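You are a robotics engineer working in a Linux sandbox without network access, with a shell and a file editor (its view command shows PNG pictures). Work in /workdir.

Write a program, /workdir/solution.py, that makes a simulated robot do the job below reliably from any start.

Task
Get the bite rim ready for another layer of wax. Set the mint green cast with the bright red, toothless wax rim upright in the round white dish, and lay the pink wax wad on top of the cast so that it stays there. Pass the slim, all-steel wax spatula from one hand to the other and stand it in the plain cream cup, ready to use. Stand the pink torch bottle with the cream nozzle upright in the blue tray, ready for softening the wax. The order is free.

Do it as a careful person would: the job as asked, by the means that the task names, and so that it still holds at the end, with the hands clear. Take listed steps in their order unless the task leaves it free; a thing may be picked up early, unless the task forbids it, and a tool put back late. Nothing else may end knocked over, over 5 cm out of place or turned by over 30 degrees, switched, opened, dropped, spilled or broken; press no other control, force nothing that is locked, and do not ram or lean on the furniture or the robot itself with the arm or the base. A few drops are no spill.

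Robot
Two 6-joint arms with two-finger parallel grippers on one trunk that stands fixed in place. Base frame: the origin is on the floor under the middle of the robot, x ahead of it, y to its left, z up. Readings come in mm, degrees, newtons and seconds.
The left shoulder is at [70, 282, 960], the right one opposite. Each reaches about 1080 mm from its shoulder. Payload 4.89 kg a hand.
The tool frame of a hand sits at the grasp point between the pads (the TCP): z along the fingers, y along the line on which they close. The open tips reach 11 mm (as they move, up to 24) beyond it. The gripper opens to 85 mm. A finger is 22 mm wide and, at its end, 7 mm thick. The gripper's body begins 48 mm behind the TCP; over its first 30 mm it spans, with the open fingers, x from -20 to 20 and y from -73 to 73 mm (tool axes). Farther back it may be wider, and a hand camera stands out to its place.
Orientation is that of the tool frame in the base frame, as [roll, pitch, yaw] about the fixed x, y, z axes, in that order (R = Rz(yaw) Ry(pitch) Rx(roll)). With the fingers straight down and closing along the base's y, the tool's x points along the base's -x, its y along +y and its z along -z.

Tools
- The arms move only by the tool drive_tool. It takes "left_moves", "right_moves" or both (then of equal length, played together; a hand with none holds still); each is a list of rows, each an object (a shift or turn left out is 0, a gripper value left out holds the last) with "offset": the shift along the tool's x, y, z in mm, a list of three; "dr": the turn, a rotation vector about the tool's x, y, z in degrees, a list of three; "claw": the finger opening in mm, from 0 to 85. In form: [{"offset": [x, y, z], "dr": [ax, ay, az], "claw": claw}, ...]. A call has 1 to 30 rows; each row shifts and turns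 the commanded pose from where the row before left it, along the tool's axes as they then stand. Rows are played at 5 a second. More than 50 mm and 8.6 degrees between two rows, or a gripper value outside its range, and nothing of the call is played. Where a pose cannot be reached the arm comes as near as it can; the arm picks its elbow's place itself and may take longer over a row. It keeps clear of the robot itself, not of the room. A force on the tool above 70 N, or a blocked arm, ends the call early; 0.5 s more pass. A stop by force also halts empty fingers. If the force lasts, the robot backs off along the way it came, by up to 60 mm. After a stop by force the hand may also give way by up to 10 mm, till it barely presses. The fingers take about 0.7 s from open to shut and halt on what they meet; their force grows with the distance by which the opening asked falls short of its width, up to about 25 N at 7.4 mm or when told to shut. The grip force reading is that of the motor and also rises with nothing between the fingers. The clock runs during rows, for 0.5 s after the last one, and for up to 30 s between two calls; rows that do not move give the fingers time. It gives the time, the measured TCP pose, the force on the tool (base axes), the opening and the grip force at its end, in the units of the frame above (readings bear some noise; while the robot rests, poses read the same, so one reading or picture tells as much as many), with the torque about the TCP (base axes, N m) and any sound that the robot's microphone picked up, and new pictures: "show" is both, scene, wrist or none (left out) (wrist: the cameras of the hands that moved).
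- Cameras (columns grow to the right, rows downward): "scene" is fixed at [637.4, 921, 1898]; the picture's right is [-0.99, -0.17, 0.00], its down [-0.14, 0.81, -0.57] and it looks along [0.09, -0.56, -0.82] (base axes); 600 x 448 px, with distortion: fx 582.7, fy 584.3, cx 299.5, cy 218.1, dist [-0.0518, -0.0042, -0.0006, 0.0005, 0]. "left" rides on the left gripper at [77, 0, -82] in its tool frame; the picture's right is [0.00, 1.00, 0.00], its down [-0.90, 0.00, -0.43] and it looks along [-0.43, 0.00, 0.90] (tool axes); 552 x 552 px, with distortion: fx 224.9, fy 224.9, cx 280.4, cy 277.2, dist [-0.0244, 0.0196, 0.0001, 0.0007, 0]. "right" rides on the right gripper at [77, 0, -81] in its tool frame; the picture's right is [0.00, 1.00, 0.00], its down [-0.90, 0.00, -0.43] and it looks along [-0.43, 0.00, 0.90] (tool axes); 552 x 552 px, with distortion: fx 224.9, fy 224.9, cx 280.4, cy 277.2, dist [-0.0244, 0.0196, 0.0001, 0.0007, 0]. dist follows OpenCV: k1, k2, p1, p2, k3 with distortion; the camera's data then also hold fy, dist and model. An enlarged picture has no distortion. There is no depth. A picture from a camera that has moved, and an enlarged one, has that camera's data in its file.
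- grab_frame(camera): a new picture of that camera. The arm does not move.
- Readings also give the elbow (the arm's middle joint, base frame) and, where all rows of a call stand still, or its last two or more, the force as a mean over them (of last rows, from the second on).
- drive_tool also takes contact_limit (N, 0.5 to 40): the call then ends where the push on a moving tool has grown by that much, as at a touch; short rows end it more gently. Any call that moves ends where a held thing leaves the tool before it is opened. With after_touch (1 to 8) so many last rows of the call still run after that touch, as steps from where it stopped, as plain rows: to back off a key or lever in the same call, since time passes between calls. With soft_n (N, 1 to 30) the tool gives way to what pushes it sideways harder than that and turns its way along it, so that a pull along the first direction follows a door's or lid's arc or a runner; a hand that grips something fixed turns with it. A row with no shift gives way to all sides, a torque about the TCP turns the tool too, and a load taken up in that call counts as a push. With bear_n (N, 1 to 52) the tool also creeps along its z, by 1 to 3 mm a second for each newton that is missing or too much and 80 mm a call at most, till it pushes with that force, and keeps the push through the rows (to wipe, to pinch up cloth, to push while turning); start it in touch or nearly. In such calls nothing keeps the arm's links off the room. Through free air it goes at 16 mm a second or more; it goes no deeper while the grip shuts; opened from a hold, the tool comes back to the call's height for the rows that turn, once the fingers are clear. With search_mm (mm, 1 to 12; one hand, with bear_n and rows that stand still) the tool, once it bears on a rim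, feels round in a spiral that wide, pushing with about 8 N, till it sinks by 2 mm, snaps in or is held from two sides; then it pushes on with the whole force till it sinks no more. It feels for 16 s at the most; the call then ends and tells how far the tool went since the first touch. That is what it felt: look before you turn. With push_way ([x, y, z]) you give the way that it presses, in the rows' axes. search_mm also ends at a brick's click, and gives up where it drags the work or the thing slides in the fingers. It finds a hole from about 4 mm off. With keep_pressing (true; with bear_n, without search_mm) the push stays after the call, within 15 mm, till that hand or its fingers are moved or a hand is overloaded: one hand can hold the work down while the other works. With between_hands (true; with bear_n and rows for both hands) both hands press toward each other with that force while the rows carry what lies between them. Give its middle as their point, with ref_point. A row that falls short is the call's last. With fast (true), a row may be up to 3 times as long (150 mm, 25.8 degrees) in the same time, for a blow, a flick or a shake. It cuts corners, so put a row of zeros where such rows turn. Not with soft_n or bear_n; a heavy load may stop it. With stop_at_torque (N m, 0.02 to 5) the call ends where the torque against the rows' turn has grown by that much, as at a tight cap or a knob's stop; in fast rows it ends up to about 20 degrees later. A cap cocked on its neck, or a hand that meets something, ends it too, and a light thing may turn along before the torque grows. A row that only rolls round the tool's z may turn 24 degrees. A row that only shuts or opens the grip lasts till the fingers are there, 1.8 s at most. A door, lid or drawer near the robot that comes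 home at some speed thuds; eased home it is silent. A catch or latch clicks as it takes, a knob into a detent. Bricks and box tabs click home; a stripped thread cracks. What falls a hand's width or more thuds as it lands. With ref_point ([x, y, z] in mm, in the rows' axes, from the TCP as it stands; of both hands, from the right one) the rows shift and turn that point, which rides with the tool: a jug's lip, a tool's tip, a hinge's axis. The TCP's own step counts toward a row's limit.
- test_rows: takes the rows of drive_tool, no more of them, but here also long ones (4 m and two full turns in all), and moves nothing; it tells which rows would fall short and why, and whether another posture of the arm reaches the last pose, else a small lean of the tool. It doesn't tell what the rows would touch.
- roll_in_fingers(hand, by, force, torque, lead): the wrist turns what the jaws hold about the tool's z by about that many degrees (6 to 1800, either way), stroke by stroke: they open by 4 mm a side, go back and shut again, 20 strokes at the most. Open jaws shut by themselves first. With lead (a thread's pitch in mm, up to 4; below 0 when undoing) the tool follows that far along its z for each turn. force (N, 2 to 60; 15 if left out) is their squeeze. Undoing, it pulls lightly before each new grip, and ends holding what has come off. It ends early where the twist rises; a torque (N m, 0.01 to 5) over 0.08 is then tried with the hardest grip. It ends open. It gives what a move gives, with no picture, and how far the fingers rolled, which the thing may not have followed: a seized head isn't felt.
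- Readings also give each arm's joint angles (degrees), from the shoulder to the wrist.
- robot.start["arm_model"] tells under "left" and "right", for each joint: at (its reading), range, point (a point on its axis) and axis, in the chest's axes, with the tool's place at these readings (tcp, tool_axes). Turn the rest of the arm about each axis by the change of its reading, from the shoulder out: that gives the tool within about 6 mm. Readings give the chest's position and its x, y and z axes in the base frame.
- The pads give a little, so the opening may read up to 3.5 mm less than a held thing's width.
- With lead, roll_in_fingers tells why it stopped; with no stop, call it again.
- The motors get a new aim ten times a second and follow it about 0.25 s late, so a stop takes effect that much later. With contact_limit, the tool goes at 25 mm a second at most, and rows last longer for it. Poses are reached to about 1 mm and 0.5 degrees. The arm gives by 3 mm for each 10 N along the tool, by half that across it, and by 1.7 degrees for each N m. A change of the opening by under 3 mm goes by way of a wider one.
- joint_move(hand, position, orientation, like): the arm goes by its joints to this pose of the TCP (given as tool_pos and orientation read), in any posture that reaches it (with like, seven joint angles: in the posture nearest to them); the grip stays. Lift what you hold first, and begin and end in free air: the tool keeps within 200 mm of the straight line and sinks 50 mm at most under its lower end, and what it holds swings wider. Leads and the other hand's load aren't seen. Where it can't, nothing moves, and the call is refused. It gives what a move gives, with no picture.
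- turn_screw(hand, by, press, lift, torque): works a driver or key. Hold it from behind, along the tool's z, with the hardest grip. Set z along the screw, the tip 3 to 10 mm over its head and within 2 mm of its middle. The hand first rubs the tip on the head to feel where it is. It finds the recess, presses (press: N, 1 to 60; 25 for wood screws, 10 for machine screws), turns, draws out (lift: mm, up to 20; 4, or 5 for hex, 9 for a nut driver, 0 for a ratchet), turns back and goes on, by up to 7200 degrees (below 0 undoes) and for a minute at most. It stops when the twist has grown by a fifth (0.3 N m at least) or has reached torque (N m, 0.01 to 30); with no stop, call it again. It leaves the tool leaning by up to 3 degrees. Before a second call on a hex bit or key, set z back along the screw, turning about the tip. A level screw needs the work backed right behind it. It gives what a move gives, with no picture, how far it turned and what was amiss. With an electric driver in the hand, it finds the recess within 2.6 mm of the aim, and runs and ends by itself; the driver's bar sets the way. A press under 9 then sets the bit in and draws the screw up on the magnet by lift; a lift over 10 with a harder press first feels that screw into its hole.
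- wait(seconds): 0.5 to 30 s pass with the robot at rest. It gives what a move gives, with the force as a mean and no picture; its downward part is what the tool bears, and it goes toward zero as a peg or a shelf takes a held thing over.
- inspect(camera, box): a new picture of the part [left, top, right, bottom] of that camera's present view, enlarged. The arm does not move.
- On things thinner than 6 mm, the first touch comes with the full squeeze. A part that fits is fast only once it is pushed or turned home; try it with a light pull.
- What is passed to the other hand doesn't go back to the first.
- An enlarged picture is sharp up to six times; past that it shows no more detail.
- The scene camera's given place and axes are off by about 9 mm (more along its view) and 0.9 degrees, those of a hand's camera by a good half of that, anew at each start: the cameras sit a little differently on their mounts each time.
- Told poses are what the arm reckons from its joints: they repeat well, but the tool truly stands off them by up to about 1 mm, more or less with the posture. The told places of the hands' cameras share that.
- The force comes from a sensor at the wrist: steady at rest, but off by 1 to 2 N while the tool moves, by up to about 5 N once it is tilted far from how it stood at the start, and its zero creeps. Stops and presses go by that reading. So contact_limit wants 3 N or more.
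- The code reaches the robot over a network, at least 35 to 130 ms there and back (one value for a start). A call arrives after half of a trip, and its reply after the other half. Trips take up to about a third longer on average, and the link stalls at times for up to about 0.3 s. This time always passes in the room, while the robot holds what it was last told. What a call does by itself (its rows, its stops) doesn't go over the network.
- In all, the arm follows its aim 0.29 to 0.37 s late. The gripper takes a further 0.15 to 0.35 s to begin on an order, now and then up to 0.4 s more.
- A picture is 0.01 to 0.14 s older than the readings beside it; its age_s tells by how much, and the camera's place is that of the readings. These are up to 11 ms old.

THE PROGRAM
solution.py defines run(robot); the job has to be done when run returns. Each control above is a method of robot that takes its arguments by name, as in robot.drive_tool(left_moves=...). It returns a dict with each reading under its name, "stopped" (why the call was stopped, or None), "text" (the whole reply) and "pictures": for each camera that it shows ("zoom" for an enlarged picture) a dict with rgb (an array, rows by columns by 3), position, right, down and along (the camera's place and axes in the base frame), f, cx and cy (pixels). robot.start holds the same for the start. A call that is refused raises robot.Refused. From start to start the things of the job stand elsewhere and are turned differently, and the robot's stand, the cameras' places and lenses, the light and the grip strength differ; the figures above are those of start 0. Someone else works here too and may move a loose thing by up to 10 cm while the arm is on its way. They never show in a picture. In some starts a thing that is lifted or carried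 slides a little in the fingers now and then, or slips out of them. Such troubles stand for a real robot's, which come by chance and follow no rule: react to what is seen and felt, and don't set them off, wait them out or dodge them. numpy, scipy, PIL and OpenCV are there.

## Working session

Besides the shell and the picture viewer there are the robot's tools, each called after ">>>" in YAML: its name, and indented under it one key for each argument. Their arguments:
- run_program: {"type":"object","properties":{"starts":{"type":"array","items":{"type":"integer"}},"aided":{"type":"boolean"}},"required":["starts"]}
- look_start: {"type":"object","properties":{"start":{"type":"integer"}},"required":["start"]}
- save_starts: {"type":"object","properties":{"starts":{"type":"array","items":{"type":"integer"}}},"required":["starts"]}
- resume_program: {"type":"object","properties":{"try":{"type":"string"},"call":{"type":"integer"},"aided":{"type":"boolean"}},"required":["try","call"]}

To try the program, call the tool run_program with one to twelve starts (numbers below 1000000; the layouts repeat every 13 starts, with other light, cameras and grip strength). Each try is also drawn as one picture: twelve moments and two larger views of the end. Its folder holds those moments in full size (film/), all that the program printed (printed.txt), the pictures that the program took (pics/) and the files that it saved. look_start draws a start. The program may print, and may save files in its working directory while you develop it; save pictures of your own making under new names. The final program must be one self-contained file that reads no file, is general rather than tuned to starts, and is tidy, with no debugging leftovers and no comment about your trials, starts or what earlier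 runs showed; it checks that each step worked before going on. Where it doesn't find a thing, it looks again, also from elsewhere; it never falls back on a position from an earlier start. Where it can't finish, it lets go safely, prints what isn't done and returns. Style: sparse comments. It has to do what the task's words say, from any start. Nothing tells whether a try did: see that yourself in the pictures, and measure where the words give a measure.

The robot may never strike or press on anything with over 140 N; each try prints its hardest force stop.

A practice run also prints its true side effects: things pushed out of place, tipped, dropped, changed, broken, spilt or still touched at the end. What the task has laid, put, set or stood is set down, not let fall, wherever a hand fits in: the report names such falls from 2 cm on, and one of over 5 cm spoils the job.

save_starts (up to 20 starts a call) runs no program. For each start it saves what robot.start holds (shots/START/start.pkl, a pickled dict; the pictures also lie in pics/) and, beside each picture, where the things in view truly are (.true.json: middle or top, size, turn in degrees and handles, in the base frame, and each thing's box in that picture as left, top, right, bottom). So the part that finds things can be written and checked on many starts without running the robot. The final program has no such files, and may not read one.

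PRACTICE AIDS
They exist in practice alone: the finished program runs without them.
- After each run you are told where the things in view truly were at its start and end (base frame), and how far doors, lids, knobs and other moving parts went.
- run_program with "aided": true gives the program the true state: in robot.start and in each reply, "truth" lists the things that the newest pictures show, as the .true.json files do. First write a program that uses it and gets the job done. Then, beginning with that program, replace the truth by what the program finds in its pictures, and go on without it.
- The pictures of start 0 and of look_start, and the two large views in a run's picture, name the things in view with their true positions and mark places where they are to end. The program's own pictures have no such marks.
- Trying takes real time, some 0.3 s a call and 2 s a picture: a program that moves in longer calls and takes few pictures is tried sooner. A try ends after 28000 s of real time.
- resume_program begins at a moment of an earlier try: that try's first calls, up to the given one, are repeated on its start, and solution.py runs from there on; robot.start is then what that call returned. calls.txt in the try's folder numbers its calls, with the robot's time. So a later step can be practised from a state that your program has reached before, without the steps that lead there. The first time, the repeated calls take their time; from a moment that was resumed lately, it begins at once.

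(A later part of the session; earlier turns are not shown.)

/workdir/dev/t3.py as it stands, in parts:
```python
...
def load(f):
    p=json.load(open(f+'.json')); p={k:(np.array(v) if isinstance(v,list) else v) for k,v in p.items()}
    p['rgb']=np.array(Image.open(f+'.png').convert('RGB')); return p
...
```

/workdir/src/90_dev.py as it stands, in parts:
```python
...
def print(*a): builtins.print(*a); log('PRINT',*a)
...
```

```bash
cd /workdir && cat src/20_motion.py && cat src/30_looking.py
```

```text
# ---------------------------------------------------------------- moving

# A held thing: its foot and the spheres of its outline in the tool frame, its yaw against the hand's, its width.
Load = namedtuple("Load", "name foot turn spheres width")


def cheapest(options, surcharge):
    """Of the (price, option) pairs, the option that costs least with its surcharge, and that cost."""
    chosen, least = None, np.inf
    for price, option in sorted(options, key=lambda pair: pair[0]):
        if price >= least:
            break
        cost = price + surcharge(option)
        if cost < least:
            chosen, least = option, cost
    return chosen, least


def attitude(poses):
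    angles = np.asarray(poses, float)[..., [4, 5, 3]] * [-1, 1, 1]
    matrices = Rotation.from_euler("yxz", angles.reshape(-1, 3), degrees=True).as_matrix()
    return matrices.reshape(angles.shape + (3,)) @ DOWN


def pose_with(point, angles, in_tool):
    """The pose with these angles that brings the spot in_tool to the point."""
    pose = np.r_[point, angles].astype(float)
    return shifted(pose, -attitude(pose) @ in_tool)


def shifted(pose, shift):
    return pose + np.r_[shift, 0, 0, 0]


def raised(pose, height):
    return shifted(pose, [0, 0, height])


def backed(pose, distance):
    return shifted(pose, -distance * attitude(pose)[:, 2])


def between(waypoints, step, turn=8.0):
    poses = [waypoints[0]]
    for a, b in zip(waypoints, waypoints[1:]):
        count = np.ceil(max(np.linalg.norm((b - a)[:3]) / step, np.abs(b - a)[3:].sum() / turn) - 1e-3)
        poses.extend(np.linspace(a, b, int(count) + 1)[1:])
    return np.array(poses)


def in_base(poses, spheres):
    centres = poses[..., None, :3] + spheres[:, :3] @ np.swapaxes(attitude(poses), -1, -2)
    return np.concatenate([centres, np.broadcast_to(spheres[:, 3:], centres.shape[:-1] + (1,))], -1)


def arm_at(sign, poses):
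    """For each pose the spheres of wrist and forearm, and how far (in mm or degrees) the arm is from its limits."""
    axes = attitude(poses)
    shoulder = np.array([60.0, 420 * sign, 960])
    wrist = poses[:, :3] - 242 * axes[..., 2] - shoulder
    bearing = np.degrees(np.arctan2(wrist[:, 1], wrist[:, 0])
                         + sign * np.arcsin(134 / np.maximum(np.hypot(wrist[:, 0], wrist[:, 1]), 134)))
    ahead, aside = heading(bearing), heading(bearing + 90)
    link = np.cross(aside, axes[..., 2])
    bend = np.linalg.norm(link, axis=1)
    knuckle = wrist + 100 * link / bend[:, None]
    far, high = (knuckle * ahead).sum(1), knuckle[:, 2]
    span = np.hypot(far, high)
    rise = np.arctan2(high, far) + np.arccos(np.clip((span ** 2 + 425 ** 2 - 392 ** 2) / (850 * span), -1, 1))
    elbow = 425 * (ahead * np.cos(rise)[:, None] + np.outer(np.sin(rise), [0, 0, 1]))
    outer = knuckle + 127 * sign * aside
    centres = [wrist, knuckle, (knuckle + outer) / 2] + [outer + k * (elbow - outer) for k in np.linspace(0, 1, 6)]
    spheres = np.concatenate([shoulder + np.stack(centres, 1), np.full((len(poses), len(centres), 1), 52.0)], -1)
    roll = np.degrees(np.arctan2((link * axes[..., 1]).sum(1), (link * axes[..., 0]).sum(1)))
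    roll = wrap(roll - (poses[:, 3] - bearing)) + poses[:, 3] - bearing
    return spheres, np.min([808 - span, span - 200, 168 - np.abs(roll), 100 * (bend - 0.35)], 0)


class Hand:
    """One arm with its gripper and camera."""

    def __init__(self, robot, readings, side):
        self.robot, self.readings, self.side = robot, readings, side
        self.sign = 1 if side == "left" else -1
        self.yaw, self.load, self.fix, self.gain = 0.0, None, np.zeros(6), 1.0
        self.first_picture, self.first_pose = robot.start["pictures"][side], self.pose

    @property
    def pose(self):
        axes = Rotation.from_euler("xyz", self.readings[self.side + "_orientation"], degrees=True).as_matrix()
        back, lean, yaw = Rotation.from_matrix(axes @ DOWN).as_euler("yxz", degrees=True)
        return np.r_[self.readings[self.side + "_tool_pos"], self.yaw + wrap(yaw - self.yaw), -back, lean]

    @property
    def opening(self):
        return self.readings[self.side + "_opening"]

    @property
    def load_place(self):
        return np.r_[self.pose[:3] + attitude(self.pose) @ self.load.foot, self.pose[3] + self.load.turn]

    def holds(self, width):
        return self.readings[self.side + "_grasp_force"] > 3 and self.opening > max(0.6 * width - 2, 0.8)

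    def spheres(self, poses=None, opening=None, loaded=True):
        """Hand, load and arm as spheres in the base frame, and the arm's slack, for each of the poses."""
        poses = np.atleast_2d(self.pose if poses is None else poses)
        own = hand_spheres(self.opening if opening is None else opening)
        if self.load and loaded:
            own = np.vstack([own, self.load.spheres])
        arm, slack = arm_at(self.sign, poses)
        return np.concatenate([in_base(poses, own), arm], 1), slack

    def camera(self):
        """The camera as it stands now, without a picture."""
        first, turn = self.first_picture, attitude(self.pose) @ attitude(self.first_pose).T
        return View({**first, **{axis: turn @ first[axis] for axis in ("right", "down", "along")},
                     "position": self.pose[:3] + turn @ (first["position"] - self.first_pose[:3])}, self.fix)

    def play(self, rows, **options):
        reply = self.robot.drive_tool(**{self.side + "_moves": rows}, **options)
        self.readings.update(reply)
        self.yaw = self.pose[3]
        return reply["stopped"]

    def follow(self, waypoints, step, claw=None, **options):
        """Drives through the waypoints; returns why the move was stopped, if it was."""
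        poses = between([self.pose, *waypoints], step)
        axes = attitude(poses)
        rows = [{"offset": (axes[i].T @ (poses[i + 1] - poses[i])[:3]).tolist(),
                 "dr": Rotation.from_matrix(axes[i].T @ axes[i + 1]).as_rotvec(degrees=True).tolist()}
                for i in range(len(poses) - 1)] + [{"offset": [0, 0, 0]}]
        if claw is not None:
            rows[0]["claw"] = float(claw)
        for first in range(0, len(rows), 30):
            aim = poses[min(first + 30, len(poses) - 1)]
            self.yaw = (self.yaw + aim[3]) / 2
            stopped = self.play(rows[first:first + 30], **options)
            if self.load and not self.holds(self.load.width):
                raise Trouble(f"the {self.load.name} slipped from the {self.side} hand")
            if stopped:
                return stopped
            if np.abs(self.pose - aim).max() > 8:
                raise Trouble(f"the {self.side} arm fell short of its aim")
        return None

    def go(self, *waypoints, step=45, claw=None):
        stopped = self.follow(waypoints, min(step, 28) if self.load else step, claw)
        if stopped:
            raise Trouble(f"the {self.side} arm was stopped: {stopped}")

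    def feel(self, goal, step=8, limit=4):
        """A slow straight move that ends at a touch; returns whether there was one."""
        return self.follow([goal], step, contact_limit=limit) is not None

    def grip(self, opening):
        self.play([{"claw": float(np.clip(opening, 0, 85))}, {"offset": [0, 0, 0]}])

    def let_go(self, room):
        self.load = None
        self.grip(self.opening + room)


class Bench:
    """What is known of the bench and its things, and the ways between them."""

    def __init__(self, hands):
        self.hands, self.origin, self.places = hands, None, {}

    def other(self, hand):
        return next(other for other in self.hands if other is not hand)

    def depth_in(self, home, place):
        """How far the place lies inside the outline of the home."""
        return -float(distance_to_prisms(np.append(place[:2], TOP), [self.prism(home)[:6] + (0, 2 * TOP)]))

    def floor(self, name, place):
        """The height of what lies under the thing at this place."""
        for home in ("cast", "dish", "tray"):
            if name in HOMES and home != name and home in self.places and self.depth_in(home, place) > 8:
                return self.places[home][2] + SEAT[home][2]
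        return TOP + (place[0] > self.origin[0])

    def prism(self, name):
        x, y, z, yaw = self.places[name]
        half_x, half_y, radius, height = SIZE[name]
        if name == "spatula" and "cup" in self.places and self.depth_in("cup", (x, y)) > 0:
            half_x, radius, height = 0, 60, 165
        return x, y, yaw, half_x, half_y, radius, TOP, z + height

    def prisms(self, skip=()):
        skip = set(skip) | {hand.load.name for hand in self.hands if hand.load}
        table = [] if "table" in skip else [(self.origin[0], 0, 0, 280, 2000, 0, 0, TOP)]
        return furniture(self.origin) + table + [self.prism(name) for name in self.places if name not in skip]

    def gaps(self, hand, poses, opening=None, skip=()):
        """For each pose, how far the arm is from everything else; -inf where it cannot take the pose."""
        spheres, slack = hand.spheres(poses, opening, "load" not in skip)
        gaps = (distance_to_prisms(spheres[..., :3], self.prisms(skip)) - spheres[..., 3]).min(1)
        if "arm" not in skip:
            other = self.other(hand).spheres()[0][0]
            apart = cdist(spheres[..., :3].reshape(-1, 3), other[:, :3]) - other[:, 3]
            gaps = np.minimum(gaps, (apart.min(1).reshape(len(gaps), -1) - spheres[..., 3]).min(1) / 2)
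        return np.where(slack > 0, np.minimum(gaps, 16 + slack / 2), -np.inf)

    def risk(self, hand, waypoints, opening=None, skip=()):
        gap = self.gaps(hand, between(waypoints, 15), opening, skip).min()
        return 200 * ramp(gap, 25, 0) ** 2 if gap > 1 else np.inf

    def route(self, hand, goal, opening=None):
        """Two waypoints on the way to the goal: high for an empty hand, low and over the worktop with a load."""
        start = hand.pose
        aside = heading(np.degrees(np.arctan2(*(goal - start)[1::-1])) + 90)
        bends = [k * aside for k in (0, 50, -50, 100, -100, 160, -160)] + [np.array([-90, 0, 0])]
        plans = []
        for lift, bend, share in itertools.product((0, 15, 30, 55, 90, 130, 190), bends, (0, 0.15, 0.35)):
            vias = [np.r_[(near + share * (far - near))[:3] + bend, near[3:]] for near, far in ((start, goal), (goal, start))]
            for via in vias:
                via[2] = max(via[2], min(start[2], goal[2]) + lift)
            poses = between([start, *vias, goal], 14, 6)
            steps = np.r_[0, np.linalg.norm(np.diff(poses, axis=0), axis=1)]
            if hand.load:
                foot = in_base(poses, np.append(hand.load.foot, 0)[None])[:, 0, :3]
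                price = 1 + (foot[:, 2] - TOP) / 30 + 20 * ~on_worktop(foot, self.origin, 30)
            else:
                price = 1 + 3 * ramp(poses[:, 2], 930, 860)
            plans.append((steps @ price, (vias, poses, steps)))
        least = min(1, self.gaps(hand, start, opening)[0] - 1.5)

        def risk(plan):
            gaps = self.gaps(hand, plan[1], opening)
            return 60 * plan[2] @ ramp(gaps, 26 if hand.load else 30, 0) ** 2 if (gaps[1:] > least).all() else np.inf

        plan, _ = cheapest(plans, risk)
        if plan is None:
            raise Trouble(f"no free way for the {hand.side} hand")
        return plan[0]

    def move(self, hand, goal, opening=None):
        widest = None if opening is None else max(opening, hand.opening)
        hand.go(*self.route(hand, goal, widest), goal, claw=opening)

    def park(self, hand):
        rest = np.array([540, 400 * hand.sign, 1070, -50 * hand.sign, 38, 0], float)
        if not hand.load and np.abs(hand.pose - rest).max() > 10:
            self.move(hand, rest, 85)


# ---------------------------------------------------------------- finding

NOTHING = (None, 0.0)


class Eyes:
    """Finds the bench and its things with the two hand cameras."""

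    def __init__(self, robot, bench):
        self.robot, self.bench = robot, bench

    def view(self, hand, centre=None, radius=0, height=0, load_hides=True):
        """A new picture, whole or enlarged about a spot; None if that spot is out of sight."""
        camera = hand.camera()
        size = np.array(camera.picture["rgb"].shape[1::-1])
        low, high = np.zeros(2), size
        if centre is not None:
            pixels = camera.pixel(centre[:3] + list(itertools.product((-radius, radius), (-radius, radius), (0, height))))
            middle = camera.pixel(centre[:3] + [0, 0, height / 2])
            if (middle < 10).any() or (middle > size - 10).any():
                return None
            half = np.clip(np.abs(pixels - middle).max(), 46, size.min() / 2)
            low = np.clip(middle - half, 0, size - 2 * half)
            high = low + 2 * half
        reply = self.robot.inspect(camera=hand.side, box=[int(edge) for edge in (*low, *high)])
        blockers = np.vstack([each.spheres(loaded=load_hides)[0][0] for each in self.bench.hands])
        return View(reply["pictures"]["zoom"], hand.fix, hand.gain, blockers)

    def find_bench(self):
        """Finds the bench, and for each camera its white balance and how it sits on the hand."""
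        hands = self.bench.hands

        def measure(views, origin):
            for hand, view in zip(hands, views):
                hand.gain = white_balance(view, origin + [-110, 100])
            return find_bench([View(view.picture, hand.fix, hand.gain, view.blockers) for hand, view in zip(hands, views)])

        for x, y, tilt in ((610, 200, 20), (570, 280, 10), (610, 130, 30)):
            for hand in hands:
                hand.go(np.array([x, y * hand.sign + 40, 1070, 0, tilt, 0], float), claw=85)
            views = [self.view(hand) for hand in hands]
            origin, score = measure(views, measure(views, np.array([770.0, 0.0]))[0])
            if score > 0.1:
                self.bench.origin = origin
                for hand in reversed(hands):
                    self.calibrate(hand)
                self.bench.origin, _ = measure(views, origin)
                return
        raise Trouble("the bench is not in sight")

    def calibrate(self, hand):
        """Measures how the camera sits on the hand, from three or more views of the mat."""
        mat = np.r_[self.bench.origin + [70, -20], TOP]
        self.bench.park(self.bench.other(hand))
        views = []
        for aside, yaw in ((-50, 0), (90, 0), (20, -60), (20, 20), (60, -40)):
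            yaw *= hand.sign
            pose = np.r_[mat + [0, aside * hand.sign, 195] - 135 * heading(yaw), yaw, 18, 0]
            while self.bench.gaps(hand, pose)[0] < 25 and pose[0] > 450:
                pose[:2] += [-8, 3 * hand.sign]
            self.bench.move(hand, pose)
            views.append(self.view(hand, mat - [20, 0, 0], 115))
            if len(views) >= 3:
                hand.fix, agreeing = calibrate(views, mat)
                if agreeing > 40:
                    return

    def look_down(self, hand, spot, distance, yaw):
        """Brings the camera over the spot, as steeply and as near to the yaw as there is room."""
        self.bench.park(self.bench.other(hand))
        sight = np.array([77 - 0.17 * distance, 0, distance - 82])
        poses = [(abs(turn) + 3 * abs(tilt), pose_with(spot[:3], [yaw + turn, tilt, 0], sight))
                 for turn in range(-90, 91, 15) for tilt in range(-10, 51, 10)]
        pose, _ = cheapest(poses, lambda pose: self.bench.risk(hand, [pose], 85))
        if pose is None:
            raise Trouble(f"the {hand.side} hand has no room to look")
        self.bench.move(hand, pose, 85)

    def sighting(self, name, hand, centre):
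        """The thing's place and score, from a picture enlarged about where it is thought to be."""
        half_x, half_y, radius, height = SIZE[name]
        view = self.view(hand, centre, np.hypot(half_x, half_y) + radius + 25, height)
        return next(iter(detect(view, name, self.bench.origin, centre, 25) if view else []), NOTHING)

    def best_sighting(self, name, hand, view, centre, half):
        """The best of the likely places in a wide view, each judged in an enlarged picture."""
        best = NOTHING
        for place, score in detect(view, name, self.bench.origin, np.append(centre[:2], TOP), half)[:3] if view else []:
            if score > 0.7 * SURE[name] and best[1] < CERTAIN:
                place[2] = self.bench.floor(name, place)
                best = max(best, self.sighting(name, hand, place), key=lambda pair: pair[1])
        return best

    def locate(self, name, hand):
        """Finds the thing at or near its last place, without moving an arm; returns whether it was found."""
        last = self.bench.places[name]
        for hand in (hand, self.bench.other(hand)):
            place, score = self.sighting(name, hand, last)
            if score < SURE[name]:
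                place, score = self.best_sighting(name, hand, self.view(hand, last, 170), last, 130)
            if score >= SURE[name]:
                self.bench.places[name] = np.r_[place[:2], self.bench.floor(name, place), place[3]]
                return True
        return False

    def search(self, names):
        """Looks over both halves of the worktop, from one side after another; returns what was not found."""
        best = dict.fromkeys(names, NOTHING)
        for turn in (0, -55, 40):
            for side in self.bench.hands:
                wanted = [name for name in names if best[name][1] < (SURE[name] if turn else CERTAIN)]
                hand = self.bench.other(side) if side.load else side
                spot = np.r_[self.bench.origin + [-50, 50 + 200 * side.sign], TOP]
                if not wanted:
                    break
                try:
                    self.look_down(hand, spot, 400, turn * hand.sign)
                except Trouble:
                    continue
                view = self.view(hand, spot, 250)
                for name in wanted:
                    best[name] = max(best[name], self.best_sighting(name, hand, view, spot, 260), key=lambda pair: pair[1])
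                    if best[name][1] >= SURE[name]:
                        self.bench.places[name] = best[name][0]
        return [name for name in names if best[name][1] < SURE[name]]

    def check_load(self, hand):
        """Measures how far the load has slid down in the fingers, and allows for it from now on."""
        load, place = hand.load, hand.load_place
        if load.name == "spatula":
            return
        view = self.view(hand, place - [0, 0, 20, 0], 45, SIZE[load.name][3] + 20, load_hides=False)
        painter = Painter(view, load.name, place - [0, 0, 10, 0])
        seen = settle(painter.misfit, place, [[0, 0, -8, 0]])
        if painter.score(seen) < 0.4 or place[2] - seen[2] > 30:
            raise Trouble(f"the {load.name} does not sit in the fingers as it was taken")
        if place[2] - seen[2] > 5:
            slide = (seen - place)[:3] @ attitude(hand.pose)
            hand.load = load._replace(foot=load.foot + slide, spheres=load.spheres + np.append(slide, 0))

    def cup_filled(self, hand):
        cup = self.bench.places["cup"]
        view = self.view(hand, cup + [0, 0, 80, 0], 45, 30)
        return view is not None and filled(view, cup) > 0.08
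```

```bash
cd /workdir && cat src/40_job.py && cat src/50_run.py && cat src/90_dev.py
```

```text
# ---------------------------------------------------------------- the job

HOVER, NEAR = 90, 38
STICK_OUT, SLOPE = 132, 40
# How far the hand goes past a home, so that its camera sees it beside the load.
PEEK = {"tray": 10, "dish": 30, "cast": 50, "cup": 0}
# How far above its seat a load crosses the rim, and how far above it a first touch may come.
CROSS = {"tray": 49, "dish": 40, "cast": 40, "cup": 125}
EARLY = {"tray": 15, "dish": 8, "cast": 17, "cup": 45}
# How far inside its home's outline a thing's middle lies once it is in place.
INSIDE = {"tray": 22, "dish": 34, "cast": 16}
Grasp = namedtuple("Grasp", "hand pose opening load")


def rod_load(held_at, length, hang):
    """The spatula, held at that length from its foot; it hangs plumb when the hand is tilted by hang."""
    down = attitude([0, 0, 0, 0, hang, 0]).T @ [0, 0, -1]
    foot = held_at + length * down
    centres = foot - np.outer(np.linspace(3, ROD - 3, 14), down)
    return Load("spatula", foot, hang, np.column_stack([centres, np.full(14, 3.0)]), 5)


def solid_load(name, place, pose, width):
    half_x, half_y, radius, height = SIZE[name]
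    ball = min(15, height / 2)
    ring = outline(half_x, half_y, radius - ball)[::2]
    centres = [(x, y, z) for z in np.linspace(ball, height - ball, int(np.ceil(height / 32))) for x, y in ring]
    axes, foot = attitude(pose), place[:3] - pose[:3]
    spheres = np.column_stack([(turned(centres, place[3]) + foot) @ axes, np.full(len(centres), ball)])
    return Load(name, foot @ axes, place[3] - pose[3], spheres, width)


def yaws_like(yaw, period):
    return np.arange(yaw % period - 360, 230, period)


def grasps(hand, name, place):
    """The ways to take a thing, each with a price."""
    def grasp(yaw, tilt, height, depth, width, opening):
        point = place[:3] + [0, 0, height + 9 * abs(np.sin(np.radians(tilt)))]
        pose = pose_with(point, [yaw, tilt, 0], [0, 0, tip_reach(width) - depth])
        return Grasp(hand, pose, opening, solid_load(name, place, pose, width))

    def pinch(yaw, tilt, lean, length):
        corner = np.array([9 * np.sign(tilt), 0, tip_reach(6) - 3])
        pose = pose_with(place[:3] + [0, 0, 3] + (length - ROD / 2) * heading(yaw), [yaw, tilt, lean], corner)
        return Grasp(hand, pose, 36, rod_load(corner, length, 90 + tilt))

    if name == "torch":
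        return [(0.2 * abs(yaw + 30 * hand.sign), grasp(yaw, 50, 61, 16, 50, 85)) for yaw in range(-100, 101, 10)]
    if name == "cast":
        return [(0.3 * abs(yaw) + abs(tilt), grasp(yaw, tilt, 18, 9, width, 85))
                for turn, width in ((0, 62), (90, 58)) for yaw in yaws_like(place[3] + turn, 180)
                for tilt in (0, 10, 20, 30)]
    if name == "wad":
        return [(price + 0.2 * abs(yaw) + 3 * abs(tilt), grasp(yaw, tilt, 11, 5, width, width + room))
                for turn, width, price in ((0, 25, 0), (20, 25, 90), (-20, 25, 90), (90, 38, 160))
                for yaw in yaws_like(place[3] + turn, 180) for tilt in (0, 10, 20, -10) for room in (25, 14)]
    # The right hand leaves the longer end for the left hand; the left one leaves it for the cup.
    length, tilts = (65, (0, 10, 20)) if hand.side == "right" else (108, (-22, -12, 0, 10))
    return [(0.1 * abs(yaw + 60 * hand.sign) + 6 * abs(lean) + abs(tilt - tilts[0]), pinch(yaw, tilt, lean, length))
            for yaw in yaws_like(place[3], 180) for lean in (0, 2.5, -2.5, 5, -5, 8, -8) for tilt in tilts]


def carried_along(pose, old, new, symmetry):
    """The pose that stands to the new place as the given one does to the old."""
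    turn = wrap(new[3] - old[3], symmetry) if symmetry else 0
    return np.r_[new[:3] + turned(pose[:3] - old[:3], turn), pose[3] + turn, pose[4:]]


class Job:
    def __init__(self, robot):
        readings = dict(robot.start)
        self.left, self.right = Hand(robot, readings, "left"), Hand(robot, readings, "right")
        self.bench = Bench((self.left, self.right))
        self.eyes = Eyes(robot, self.bench)
        self.places = self.bench.places
        self.passed = False

    def holder(self):
        return next((hand for hand in self.bench.hands if hand.load), None)

    def nearest_hand(self, name):
        return self.left if self.places[name][1] > self.bench.origin[1] else self.right

    def set_down_way(self, hand, load, angles):
        """The poses for setting the load down on its home (look, above, down), and their cost."""
        home = HOMES[load.name]
        place = self.places[home]
        seat = place[:3] + turned(SEAT[home], place[3])
        ways = []
        for yaw in yaws_like(place[3] - load.turn, 180) if home == "cast" else range(-180, 181, 10):
            price = 0.3 * abs(yaw - angles[0])
            if home == "cup":
                slant = -15 if load.turn else 15
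                down = pose_with(seat + slant / 3 * heading(yaw), [yaw, load.turn + slant, 0], load.foot)
                plumb = pose_with(seat + [0, 0, CROSS[home]], [yaw, load.turn, 0], load.foot)
                ways.append((price, [plumb, plumb, down]))
            else:
                down = pose_with(seat, [yaw, angles[1], 0], load.foot)
            above = raised(down, CROSS[home])
            ways.append((price + 60 * (home == "cup"), [shifted(above, PEEK[home] * heading(yaw)), above, down]))
        skip = ("arm", "load", "table", load.name) + {"tray": (), "cast": ("cast", "dish")}.get(home, (home,))
        return cheapest(ways, lambda way: self.bench.risk(hand, [*way, backed(way[2], HOVER)], load.width + 10, skip))

    def choose_grasp(self, name):
        def surcharge(grasp):
            risk = self.bench.risk(grasp.hand, [backed(grasp.pose, HOVER), grasp.pose, raised(grasp.pose, 25)],
                                   grasp.opening, ("arm", "table", name))
            if risk == np.inf or name == "spatula" and not self.passed:
                return risk
            return risk + self.set_down_way(grasp.hand, grasp.load, grasp.pose[3:])[1]

        hands = self.bench.hands if name != "spatula" else [self.left if self.passed else self.right]
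        middle = (self.places[name][1] + self.places[HOMES[name]][1]) / 2
        grasp, _ = cheapest([(price - 0.2 * hand.sign * middle, grasp) for hand in hands
                             for price, grasp in grasps(hand, name, self.places[name])], surcharge)
        if grasp is None:
            raise Trouble(f"no hand can take the {name} where it is")
        return grasp

    def look_again(self, name, hand, poses):
        """Finds the thing anew and corrects the poses by it."""
        old = self.places[name]
        if not self.eyes.locate(name, hand):
            raise Trouble(f"the {name} is not in sight")
        corrected = [carried_along(pose, old, self.places[name], SYMMETRY[name]) for pose in poses]
        if np.abs(corrected[0] - poses[0]).max() > 15:
            raise Trouble(f"the {name} is not where it was last seen")
        return corrected

    def pick(self, name):
        hand, pose, opening, load = self.choose_grasp(name)
        self.bench.park(self.bench.other(hand))
        self.bench.move(hand, backed(pose, HOVER), opening)
        pose, = self.look_again(name, hand, [pose])
        hand.go(backed(pose, HOVER - 15), backed(pose, NEAR), step=15)
        pose, = self.look_again(name, hand, [pose])
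        hand.go(backed(pose, NEAR - 4))
        if hand.feel(backed(pose, 6 if name == "spatula" else 0)):
            raise Trouble(f"the fingers met something on their way to the {name}")
        if name == "spatula":
            hand.grip(18)
            if not hand.feel(raised(pose, -5), step=1.2, limit=3):
                raise Trouble("there is no worktop under the spatula")
            hand.go(raised(hand.pose, -0.2 * abs(pose[5])))
        hand.grip(0)
        if not hand.holds(load.width):
            raise Trouble(f"the fingers missed the {name}")
        hand.load = load
        hand.go(raised(hand.pose, 22), step=8)
        self.eyes.check_load(hand)
        shortfall = self.places[name][2] + 20 - hand.load_place[2]
        if shortfall > 3:
            hand.go(raised(hand.pose, shortfall), step=8)

    def release(self, hand, floor):
        """Opens the fingers on a load that stands, and draws the hand back."""
        name, place = hand.load.name, hand.load_place
        self.places[name] = np.r_[place[:2], floor, place[3]]
        hand.let_go({"torch": 30, "spatula": 25}.get(name, 10))
        hand.go(backed(hand.pose, 35), step=10)
        hand.go(backed(hand.pose, HOVER - 35), claw=85)

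    def put(self, hand):
        name, home = hand.load.name, HOMES[hand.load.name]
        way, _ = self.set_down_way(hand, hand.load, hand.pose[3:])
        if way is None:
            raise Trouble(f"the {hand.side} hand cannot bring the {name} to the {home}")
        self.bench.park(self.bench.other(hand))
        self.bench.move(hand, way[0])
        height = hand.load_place[2]
        self.eyes.check_load(hand)
        above, down = (raised(pose, height - hand.load_place[2]) for pose in self.look_again(home, hand, way[1:]))
        hand.go(above, step=15)
        floor = self.places[home][2] + SEAT[home][2]
        if not (hand.feel(raised(down, 12)) or hand.feel(raised(down, -12), step=2, limit=3)):
            hand.go(above, step=15)
            raise Trouble(f"there is no {home} under the {name}")
        if hand.load_place[2] - floor > EARLY[home]:
            self.eyes.check_load(hand)
        if hand.load_place[2] - floor > EARLY[home]:
            hand.go(raised(hand.pose, 25), step=10)
            raise Trouble(f"the {name} caught on the {home}")
        if name == "wad":
            hand.go(raised(hand.pose, 1))
        self.release(hand, floor)

    def pass_spatula(self):
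        giver, taker = self.right, self.left
        options = []
        for x, y, z in itertools.product(range(-200, 1, 40), range(-200, 201, 40), (25, 40, 60, 90)):
            foot = np.r_[self.bench.origin + [x, y], TOP + z]
            poses = (pose_with(foot, [90, giver.load.turn - 90 + SLOPE, 0], giver.load.foot),
                     pose_with(foot, [0, 0, SLOPE - 90], [0, 0, STICK_OUT]))
            options.append((0.15 * np.linalg.norm((poses[0] - giver.pose)[:2]) + 0.5 * abs(x + 100) + 2 * z, poses))
        poses, _ = cheapest(options, lambda poses: (
            self.bench.risk(giver, [poses[0], backed(poses[0], 60)], None, ("arm",))
            + self.bench.risk(taker, [backed(poses[1], HOVER), poses[1]], 40, ("arm",))))
        if poses is None:
            raise Trouble("there is no room to pass the spatula")
        self.bench.park(taker)
        self.bench.move(giver, poses[0])
        self.bench.move(taker, backed(poses[1], HOVER), 40)
        if taker.feel(poses[1]):
            raise Trouble("the left hand met something on its way to the spatula")
        taker.grip(0)
        if not taker.holds(giver.load.width):
            raise Trouble("the left hand missed the spatula")
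        giver.let_go(25)
        self.passed = True
        taker.load = rod_load(np.zeros(3), STICK_OUT, 0)
        giver.go(backed(giver.pose, 60), step=15)

    def lay_aside(self, hand):
        """Sets the load down on the nearest free spot of the worktop."""
        load, here = hand.load, hand.load_place
        tilt = hand.pose[4] if load.name != "spatula" else load.turn - 90 if load.turn else 65
        spots = Grid(here, 240, 40.0).places().reshape(-1, 2)
        downs = [(np.linalg.norm(spot - here[:2]) + abs(turn),
                  pose_with([*spot, TOP + 2], [hand.pose[3] + turn, tilt, 0], load.foot))
                 for spot in spots[on_worktop(spots, self.bench.origin, 60)] for turn in (0, -45, 45)]
        down, _ = cheapest(downs, lambda down: self.bench.risk(
            hand, [raised(down, 30), down, backed(down, HOVER)], load.width + 30, ("table",)))
        if down is None:
            raise Trouble(f"there is no free spot for the {load.name}")
        self.bench.move(hand, raised(down, 30))
        hand.feel(raised(down, -20), step=3, limit=3)
        middle = in_base(hand.pose, load.spheres).mean(0)
        self.release(hand, TOP)
        self.places[load.name][:2] = middle[:2]

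    def clear_hands(self):
        """Notes where a load was lost, and draws empty hands back from the worktop."""
        for hand in self.bench.hands:
            if hand.load and not hand.holds(hand.load.width):
                middle = in_base(hand.pose, hand.load.spheres).mean(0)
                self.places[hand.load.name] = np.r_[middle[:2], self.bench.floor(hand.load.name, middle), 0]
                hand.load = None
            if not hand.load and hand.pose[2] < 940:
                hand.grip(max(hand.opening + 10, 36))
                hand.go(backed(hand.pose, 55), step=20)

    def find(self, name, hand=None):
        """Finds the thing from where the hands are, else from above its last place, else by a search."""
        if name in self.places:
            if self.eyes.locate(name, hand or self.nearest_hand(name)):
                return
            hand = self.bench.other(self.holder()) if self.holder() else self.nearest_hand(name)
            with contextlib.suppress(Trouble):
                self.eyes.look_down(hand, self.places[name], 280, 0)
                if self.eyes.locate(name, hand):
                    return
        if self.eyes.search([name]):
            raise Trouble(f"the {name} is not to be found")

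    def in_place(self, name, hand):
        """Whether the pictures show the thing at its home."""
        home = HOMES[name]
        self.find(home, hand)
        if name != "spatula":
            self.find(name, hand)
            return self.bench.depth_in(home, self.places[name]) > INSIDE[home]
        if self.bench.depth_in(home, self.places[name]) > 0:
            for yaw in (None, 0, -60):
                if yaw is not None:
                    hand = self.left
                    self.eyes.look_down(hand, self.places[home] + [0, 0, 95, 0], 230, yaw)
                if self.eyes.cup_filled(hand):
                    return True
        self.find(name, hand)
        return False

    def finish(self, name):
        """Brings the thing to its home; returns whether it is there."""
        failures_in_hand = 0
        for attempt in range(8):
            try:
                if failures_in_hand > 1:
                    self.lay_aside(self.holder())
                    failures_in_hand = 0
                if self.holder():
                    self.find(HOMES[name], self.holder())
                elif (attempt or not {name, HOMES[name]} <= set(self.places)) and self.in_place(name, None):
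                    return True
                if not self.holder():
                    self.pick(name)
                if name == "spatula" and not self.passed:
                    self.pass_spatula()
                hand = self.holder()
                self.put(hand)
                if self.in_place(name, hand):
                    return True
            except Trouble as trouble:
                print(f"{name}: {trouble}")
                self.clear_hands()
                failures_in_hand = failures_in_hand + 1 if self.holder() else 0
        if self.holder():
            self.lay_aside(self.holder())
        return False


def run(robot):
    job = Job(robot)
    job.eyes.find_bench()
    job.eyes.search(list(SIZE))
    done = {name: job.finish(name) for name in HOMES}
    for hand in job.bench.hands:
        job.bench.park(hand)
    print("not done:", [name for name in done if not done[name]])


# ================= development only
import pickle, time, sys, traceback
import builtins
_f=open('dev.txt','w')
def log(*a): builtins.print(*a,file=_f,flush=True)
def print(*a): builtins.print(*a); log('PRINT',*a)
np.set_printoptions(precision=1, suppress=True, linewidth=200)
NAMES={'cast':'mint cast with wax rim','dish':'white plastic dish','spatula':'steel wax spatula','cup':'instrument cup','torch':'alcohol torch bottle','tray':'finished tray','wad':'pink wax wad'}
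def true_place(T,n):
    t=T[NAMES[n]]; c=t.get('centre',t.get('top'))
    return np.array([c[0],c[1],t['foot_top_z'][0] if 'foot_top_z' in t else 750,t['yaw']+{'cast':-90,'wad':90}.get(n,0)],float)
class Spy:
    def __init__(s,robot):
        s.r=robot; s.start=robot.start; s.Refused=robot.Refused; s.T={}; s.n=0; s.t=0; s.log=[]; s.take(robot.start)
    def take(s,o):
        for t in o.get('truth') or []:
            old=s.T.get(t['name']); s.T[t['name']]=t
            if old is not None and t['name'] in NAMES.values():
                a,b=(np.array(x.get('centre',x.get('top'))) for x in (old,t))
                if np.abs(a-b).max()>3: log('      truth',t['name'],a,'->',b,t.get('yaw'),t.get('tilt'))
    def __getattr__(s,k):
        f=getattr(s.r,k)
        def g(**kw):
            o=f(**kw); s.n+=1; s.t=o.get('time_s',s.t)
            if k=='drive_tool':
                for h in('left','right'):
                    if h+'_moves' in kw:
                        log(f"  #{s.n} t{s.t} {h} n{len(kw[h+'_moves'])}",np.array(o[h+'_tool_pos']),np.array(o[h+'_orientation']),'F',np.array(o[h+'_wrist_force']),'open',o[h+'_opening'],o[h+'_grasp_force'],(o['stopped'] or '')[:110])
                extra=[l for l in o['text'].split('\n') if l and not l.startswith(('time_s','left_','right_','chest','left joints','right joints','stopped in','truth'))]
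                if extra: log('   TEXT',str(extra)[:400])
            s.take(o)
            return o
        return g
def stack():
    out=[]; f=sys._getframe(2); name=None
    while f and f.f_code.co_name!='run':
        if not f.f_code.co_name.startswith(('<','_')): out.append(f.f_code.co_name)
        name=name or f.f_locals.get('name'); f=f.f_back
    return '/'.join(out[::-1]),name
_view=Eyes.view
def _v(self,hand,*a,**k):
    v=_view(self,hand,*a,**k)
    if v is not None:
        r=self.robot; p=dict(v.picture); p['rgb']=cv2.imencode('.png',p['rgb'])[1]; path,name=stack()
        r.log.append(dict(tag=f'{path}:{name}',n=r.n,side=hand.side,picture=p,fix=hand.fix.copy(),gain=hand.gain,blockers=v.blockers,truth=dict(r.T),pose=hand.pose,opening=hand.opening,places={k:x.copy() for k,x in self.bench.places.items()},origin=self.bench.origin,load=tuple(hand.load) if hand.load else None,args=a))
    return v
Eyes.view=_v
def error(T,n,p):
    if p is None or NAMES[n] not in T: return ''
    d=p-true_place(T,n); d[3]=wrap(d[3],SYMMETRY[n]) if SYMMETRY[n] else 0
    return d.round().astype(int)
_sight=Eyes.sighting
def _s(self,name,hand,centre):
    p,s=_sight(self,name,hand,centre)
    log(f' SEE #{self.robot.n}',stack()[0],name,hand.side,'%.2f'%s,p,'err',error(self.robot.T,name,p)); return p,s
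Eyes.sighting=_s
_check=Eyes.check_load
def _c(self,hand):
    z=hand.load_place[2]
    try: _check(self,hand)
    finally: log(f' LOAD #{self.robot.n}',hand.load.name,'slid %.1f'%(z-hand.load_place[2]),'err',error(self.robot.T,hand.load.name,hand.load_place))
Eyes.check_load=_c
_filled=filled
def filled(v,c):
    x=_filled(v,c); log(' FILLED %.3f'%x); return x
_cal=calibrate
def calibrate(v,c):
    x=_cal(v,c); log(' CAL',x[0].round(2).tolist(),x[1]); return x
_rel=Job.release
def _r(self,hand,floor):
    log(' RELEASE',hand.load.name,'early %.1f'%(hand.load_place[2]-floor)); _rel(self,hand,floor)
Job.release=_r
_clear=Job.clear_hands
def _ch(self):
    for h in self.bench.hands: self.eyes.view(h)
    self.eyes.robot.grab_frame(camera='scene'); _clear(self)
Job.clear_hands=_ch
_run=run
def run(robot):
    spy=Spy(robot); t=time.time()
    try: _run(spy)
    finally:
        log('END real %.0f cpu %.0f robot %.0f'%(time.time()-t,time.process_time(),spy.t)); pickle.dump(spy.log,open('log.pkl','wb'))
```

```bash
cd /workdir && ls dev runs && cat dev/lib.py dev/sum.py dev/show2.py dev/t17.py dev/ed.py; nproc; free -g
```

```text
dev:
base0.py
base1.py
cal.pkl
cal0.py
ed.py
lib.py
mont.py
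show.py
show2.py
sum.py
t1.py
t10.py
t11.py
t12.py
t13.py
t14.py
t15.py
t16.py
t17.py
t18.py
t19.py
t2.py
t20.py
t3.py
t4.py
t5.py
t6.py
t7.py
t8.py
t9.py
util.py

runs:
002_start0
003_start0
004_start0
004_start11
005_start0
005_start1
005_start10
005_start11
005_start2
005_start3
005_start4
005_start5
005_start6
005_start7
005_start8
005_start9
006_start0
007_start6
008_start6
009_start0
009_start1
009_start2
009_start3
010_start10
010_start11
010_start12
010_start4
010_start5
010_start6
010_start7
010_start8
010_start9
011_start20
011_start21
012_start20
012_start21
012_start22
013_start23
013_start24
013_start25
013_start26
013_start27
import glob,os,sys
from util import *
src=''.join(open(f).read() for f in sorted(glob.glob('/workdir/src/[0-8]*.py')))
open('/tmp/sol_lib.py','w').write(src); sys.path.insert(0,'/tmp')
from sol_lib import *
NAMES={'cast':'mint cast with wax rim','dish':'white plastic dish','spatula':'steel wax spatula','cup':'instrument cup','torch':'alcohol torch bottle','tray':'finished tray','wad':'pink wax wad'}
def true_place(T,n):
    t=T[NAMES[n]]; c=t.get('centre',t.get('top'))
    return np.array([c[0],c[1],t['foot_top_z'][0] if 'foot_top_z' in t else 750,t['yaw']+{'cast':-90,'wad':90}.get(n,0)],float)
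def own_blockers(pic,opening=85):
    A=np.array([pic['right'],pic['down'],pic['along']]).T
    Ct=np.array([[0,1,0],[-.9029,0,-.4298],[-.4298,0,.9029]]).T
    R=A@Ct.T; p=pic['position']-R@[77,0,-82]
    S=hand_spheres(opening); return np.column_stack([p+S[:,:3]@R.T,S[:,3]])
RUNS=[f'/workdir/runs/009_start{i}' for i in range(4)]+[f'/workdir/runs/010_start{i}' for i in range(4,13)]
def entries(run,pred=lambda e:True):
    out=[]
    log=pickle.load(open(run+'/log.pkl','rb')); gain={}
    for e in log[:2]:
        gain[e['side']]=white_balance(View(dict(e['picture'],rgb=cv2.imdecode(e['picture']['rgb'],1)),e['fix'],1.0,e['blockers']),log[-1]['origin']+[-120,100])
    for e in log:
        if pred(e):
            e['picture']=dict(e['picture'],rgb=cv2.imdecode(e['picture']['rgb'],1)); e['view']=View(e['picture'],e['fix'],e.get('gain',gain[e['side']]),e['blockers']); e['run']=run.split('/')[-1]; out.append(e)
    return out
def tp(e,n):
    p=true_place(e['truth'],n)
    if n in('tray','dish','cup'): p[2]=750
    return p
def overlay(e,n,place,col=(0,255,0),img=None):
    v=e['view']; img=v.picture['rgb'].copy() if img is None else img
    if n=='spatula':
        q=v.pixel(place[:3]+[0,0,3]+np.outer([-82,82],heading(place[3])))
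        for x in q: cv2.circle(img,tuple(np.int32(x)),6,col,1)
    elif n in RINGS:
        r,h=RINGS[n]
        for x in v.pixel(place[:3]+[0,0,h]+r*heading(np.arange(0,360,15))): cv2.circle(img,tuple(np.int32(x)),2,col,-1)
    else:
        for z,c,poly in (MODELS[n][0],MODELS[n][-1]):
            cv2.polylines(img,[np.int32(v.pixel(turned(np.column_stack([poly,np.full(len(poly),z)]),place[3])+place[:3]))],True,col,1)
    return img
def masked(e):
    v=e['view']; img=v.picture['rgb'].copy(); h=np.isnan(v.map('green')); img[h]=img[h]*0.6+np.array([0,60,0]); return img
import sys,glob,re,pickle,numpy as np
# per run: sightings that were wrong or weak, loads, releases
for r in sorted(glob.glob('/workdir/runs/'+sys.argv[1]),key=lambda s:int(s.split('start')[-1])):
    out=[]
    for l in open(r+'/dev.txt'):
        m=re.match(r' SEE #(\d+) (\S*) (\w+) (\w+) ([\d.-]+) (.*) err ?(.*)',l)
        if m:
            n,path,name,side,s,p,err=m.groups(); s=float(s); e=np.array(err.strip('[] ').split(),float) if err.strip() else None
            wrong=e is not None and np.abs(e[:2]).max()>25
            if e is None:
                if 0<s<0.7 and not (name=='spatula' and s>0.55): out.append(f'#{n}{name}{side[0]} {s:.2f}')
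            elif wrong and s>0.35: out.append(f'#{n}F:{name} {s:.2f}')
            elif not wrong and s>0 and (s<(0.55 if name=='spatula' else 0.72) or np.abs(e[:2]).max()>5 or abs(e[3])>10): out.append(f'#{n}{name}{side[0]} {s:.2f}{e.astype(int).tolist()}'.replace(', ',','))
        elif l.startswith(' RELEASE'): out.append('R'+l.split()[1][0]+l.split()[3])
        elif l.startswith(' FILLED'): out.append('fill'+l.split()[1])
        elif l.startswith(' LOAD') and float(l.split()[4])!=0: out.append(' '.join(l.split()[1:]))
        elif l.startswith(' CAL') and int(l.split()[-1])<120: out.append(l.strip())
        elif l.startswith('PRINT') and 'not done: []' not in l: out.append('<'+l[6:].strip()[:50]+'>')
        elif l.startswith('END'): out.append(l.strip()[4:])
    print(r.split('start')[-1],' '.join(out))
from lib import *
import sys,re
# show2.py out cols cell run:n,n,.. | run:/regex/
out,cols,cell=sys.argv[1],int(sys.argv[2]),int(sys.argv[3]); ims=[];L=[]
for a in sys.argv[4:]:
    if a=='m': continue
    run,sel=a.split(':',1)
    pred=(lambda e:re.search(sel[1:-1],e['tag'])) if sel[0]=='/' else (lambda e:str(e['n']) in sel.split(','))
    for r in sorted(glob.glob('/workdir/runs/'+run)):
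      for e in entries(r,pred):
        ims.append(masked(e) if 'm' in sys.argv[4:] else e['picture']['rgb']); L.append(f"{r.split('start')[-1]} #{e['n']} {e['side'][0]} {e['tag'][-28:]}")
sheet(ims,'/workdir/pics/'+out+'.png',cols,cell,L)
from lib import *
import sys,time
from multiprocessing import Pool
names=sys.argv[2].split(',')
def work(run):
    out={}
    for e in entries(run,lambda e:e['tag'].startswith('search') and 'sighting' not in e['tag']):
        v=e['view']
        for n in names:
            t=tp(e,n) if NAMES[n] in e['truth'] else np.zeros(4)
            c=detect(v,n,e['origin'],e['args'][0],260)
            T=[s for p,s in c if np.linalg.norm((p-t)[:2])<25]; F=[s for p,s in c if np.linalg.norm((p-t)[:2])>=25]
            out.setdefault(n,[]).append(('T%.2f'%max(T) if T else '')+('f%.2f'%max(F) if F and max(F)>0.35 else '') or '-')
    return run.split('start')[-1]+': '+' | '.join(n+' '+','.join(v) for n,v in out.items())
with Pool(2) as P: print('\n'.join(P.map(work,sorted(glob.glob('/workdir/runs/'+sys.argv[1])))))
class Ed:
    def __init__(s,p): s.p='/workdir/src/'+p; s.s=open(s.p).read()
    def sub(s,a,b):
        assert s.s.count(a)==1,(s.s.count(a),a); s.s=s.s.replace(a,b); s.save()
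    def between(s,a,b,new):
        i=s.s.index(a); j=s.s.index(b,i) if b else len(s.s); s.s=s.s[:i]+new+s.s[j:]; s.save()
    def save(s): open(s.p,'w').write(s.s)
2
               total        used        free      shared  buff/cache   available
Mem:               3           0           2           0           1           3
Swap:              0           0           0
```

View /workdir/start0/pics/000_scene.png

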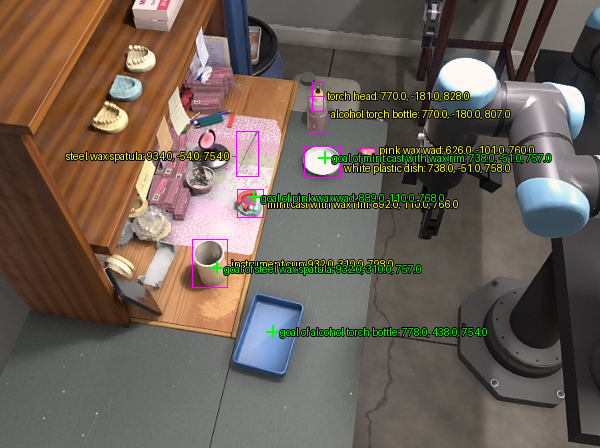

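```bash
cd /workdir && ls shots | head -30; python3 - <<'E'
import json,glob
f=sorted(glob.glob('shots/0/pics/*scene*.true.json'))[0]
d=json.load(open(f))
for t in (d if isinstance(d,list) else d.get('things',d)):
    print(t)
E
cd dev && python3 sum.py '013*'; cat t20.py | head -40
```

```text
0
1
10
11
12
13
14
15
16
17
18
19
2
3
4
5
6
7
8
9
{'name': 'mint cast with wax rim', 'centre': [892.0, 110.0, 766.0], 'size': [63.0, 60.0, 31.0], 'yaw': 91.0, 'tilt': 0, 'foot_top_z': [751.0, 782.0], 'box': [237, 189, 263, 217]}
{'name': 'white plastic dish', 'centre': [738.0, -51.0, 758.0], 'size': [94.0, 92.0, 16.0], 'yaw': 146.0, 'tilt': 0, 'foot_top_z': [750.0, 766.0], 'box': [304, 146, 340, 177]}
{'name': 'steel wax spatula', 'centre': [934.0, -54.0, 754.0], 'size': [165.0, 7.0, 6.0], 'yaw': -98.0, 'tilt': 0, 'foot_top_z': [751.0, 757.0], 'box': [236, 131, 258, 176]}
{'name': 'instrument cup', 'centre': [932.0, 310.0, 798.0], 'size': [68.0, 66.0, 95.0], 'yaw': -179.0, 'tilt': 0, 'foot_top_z': [750.0, 845.0], 'box': [192, 239, 227, 287]}
{'name': 'alcohol torch bottle', 'centre': [770.0, -180.0, 807.0], 'size': [51.0, 50.0, 114.0], 'yaw': -90.0, 'tilt': 0, 'foot_top_z': [750.0, 864.0], 'box': [307, 96, 327, 132]}
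{'name': 'finished tray', 'top': [778.0, 438.0, 754.0], 'size': [154.0, 104.0], 'yaw': -95.0}
{'name': 'pink wax wad', 'centre': [626.0, -101.0, 760.0], 'size': [26.0, 40.0, 20.0], 'yaw': -95.0, 'tilt': 0, 'foot_top_z': [750.0, 770.0], 'box': [360, 148, 375, 158]}
{'name': 'torch head', 'centre': [770.0, -181.0, 828.0], 'size': [32.0, 30.0, 140.0], 'yaw': -90.0, 'tilt': 0, 'foot_top_z': [758.0, 898.0], 'box': [312, 82, 323, 111]}
23 Rt0.4 Rc0.1 <wad: the wad is not where it was last seen> Rw7.2 Rs-2.7 fill0.180 real 432 cpu 13 robot 201
24 #26F:spatula 0.49 #27F:torch 0.38 #34wadr 0.67[0,2,0,-1] #37F:spatula 0.44 Rt-0.3 Rc4.3 Rw7.8 Rs-4.6 fill0.248 real 404 cpu 13 robot 191
25 #23F:spatula 0.51 #24spatulal 0.52[3,2,0,6] #26F:torch 0.37 #36F:spatula 0.73 #37F:spatula 0.63 #42torchr 0.76[-10,-7,0,0] Rt0.5 Rc0.7 Rw8.1 #103F:spatula 0.37 #105F:spatula 0.40 #106F:spatula 0.39 <spatula: the spatula is not in sight> #116F:spatula 0.51 #117F:spatula 0.82 #121F:spatula 0.43 #124F:spatula 0.50 <spatula: the spatula is not where it was last seen> #133F:spatula 0.50 <spatula: the spatula is not in sight> #157F:spatula 0.56 #163F:spatula 0.75 #167F:spatula 0.67 <spatula: the spatula is not where it was last seen> #178F:spatula 0.51 <spatula: the spatula is not in sight> #204F:spatula 0.56 #205F:spatula 0.57 #210F:spatula 0.76 #211F:spatula 0.65 #216F:spatula 0.71 <spatula: the spatula is not where it was last seen> #226F:spatula 0.51 <spatula: the spatula is not in sight> #251F:spatula 0.63 #257F:spatula 0.77 #258F:spatula 0.66 #259F:spatula 0.75 #263F:spatula 0.79 #264F:spatula 0.42 <spatula: the spatula is not where it was last seen> <not done: ['spatula']> real 701 cpu 71 robot 304
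26 #23F:spatula 0.52 #24F:spatula 0.42 #27F:torch 0.43 #30F:dish 0.39 #40F:spatula 0.41 Rt1.6 <cast: the cast slipped from the left hand> Rc2.2 Rw8.0 #120wadr 0.71[-1,3,4,3] Rs-3.4 fill0.200 real 448 cpu 15 robot 212
27 #24F:spatula 0.45 #25F:spatula 0.44 #36F:spatula 0.45 #37F:spatula 0.42 Rt-0.1 Rc1.4 Rw8.2 Rs1.1 fill0.186 real 419 cpu 12 robot 195
from lib import *
ims=[];L=[]
for run,sel in (('013_start23',lambda e:e['tag'].startswith('search') and 'sighting' not in e['tag'] and e['side']=='right'),('013_start24',lambda e:e['n']==34),('013_start26',lambda e:e['n']==120),('013_start25',lambda e:e['n']==42)):
    for e in entries('/workdir/runs/'+run,sel):
        n='torch' if e['n']==42 else 'wad'
        img=masked(e)
        for p,s in detect(e['view'],n,e['origin'],e['args'][0],260 if 'sighting' not in e['tag'] else 25): overlay(e,n,p,img=img); print(run,p,round(s,2))
        ims+=[img,np.nan_to_num(e['view'].map('wax' if n=='wad' else 'rose'))]
sheet(ims,'/workdir/pics/a.png',4,380)
```

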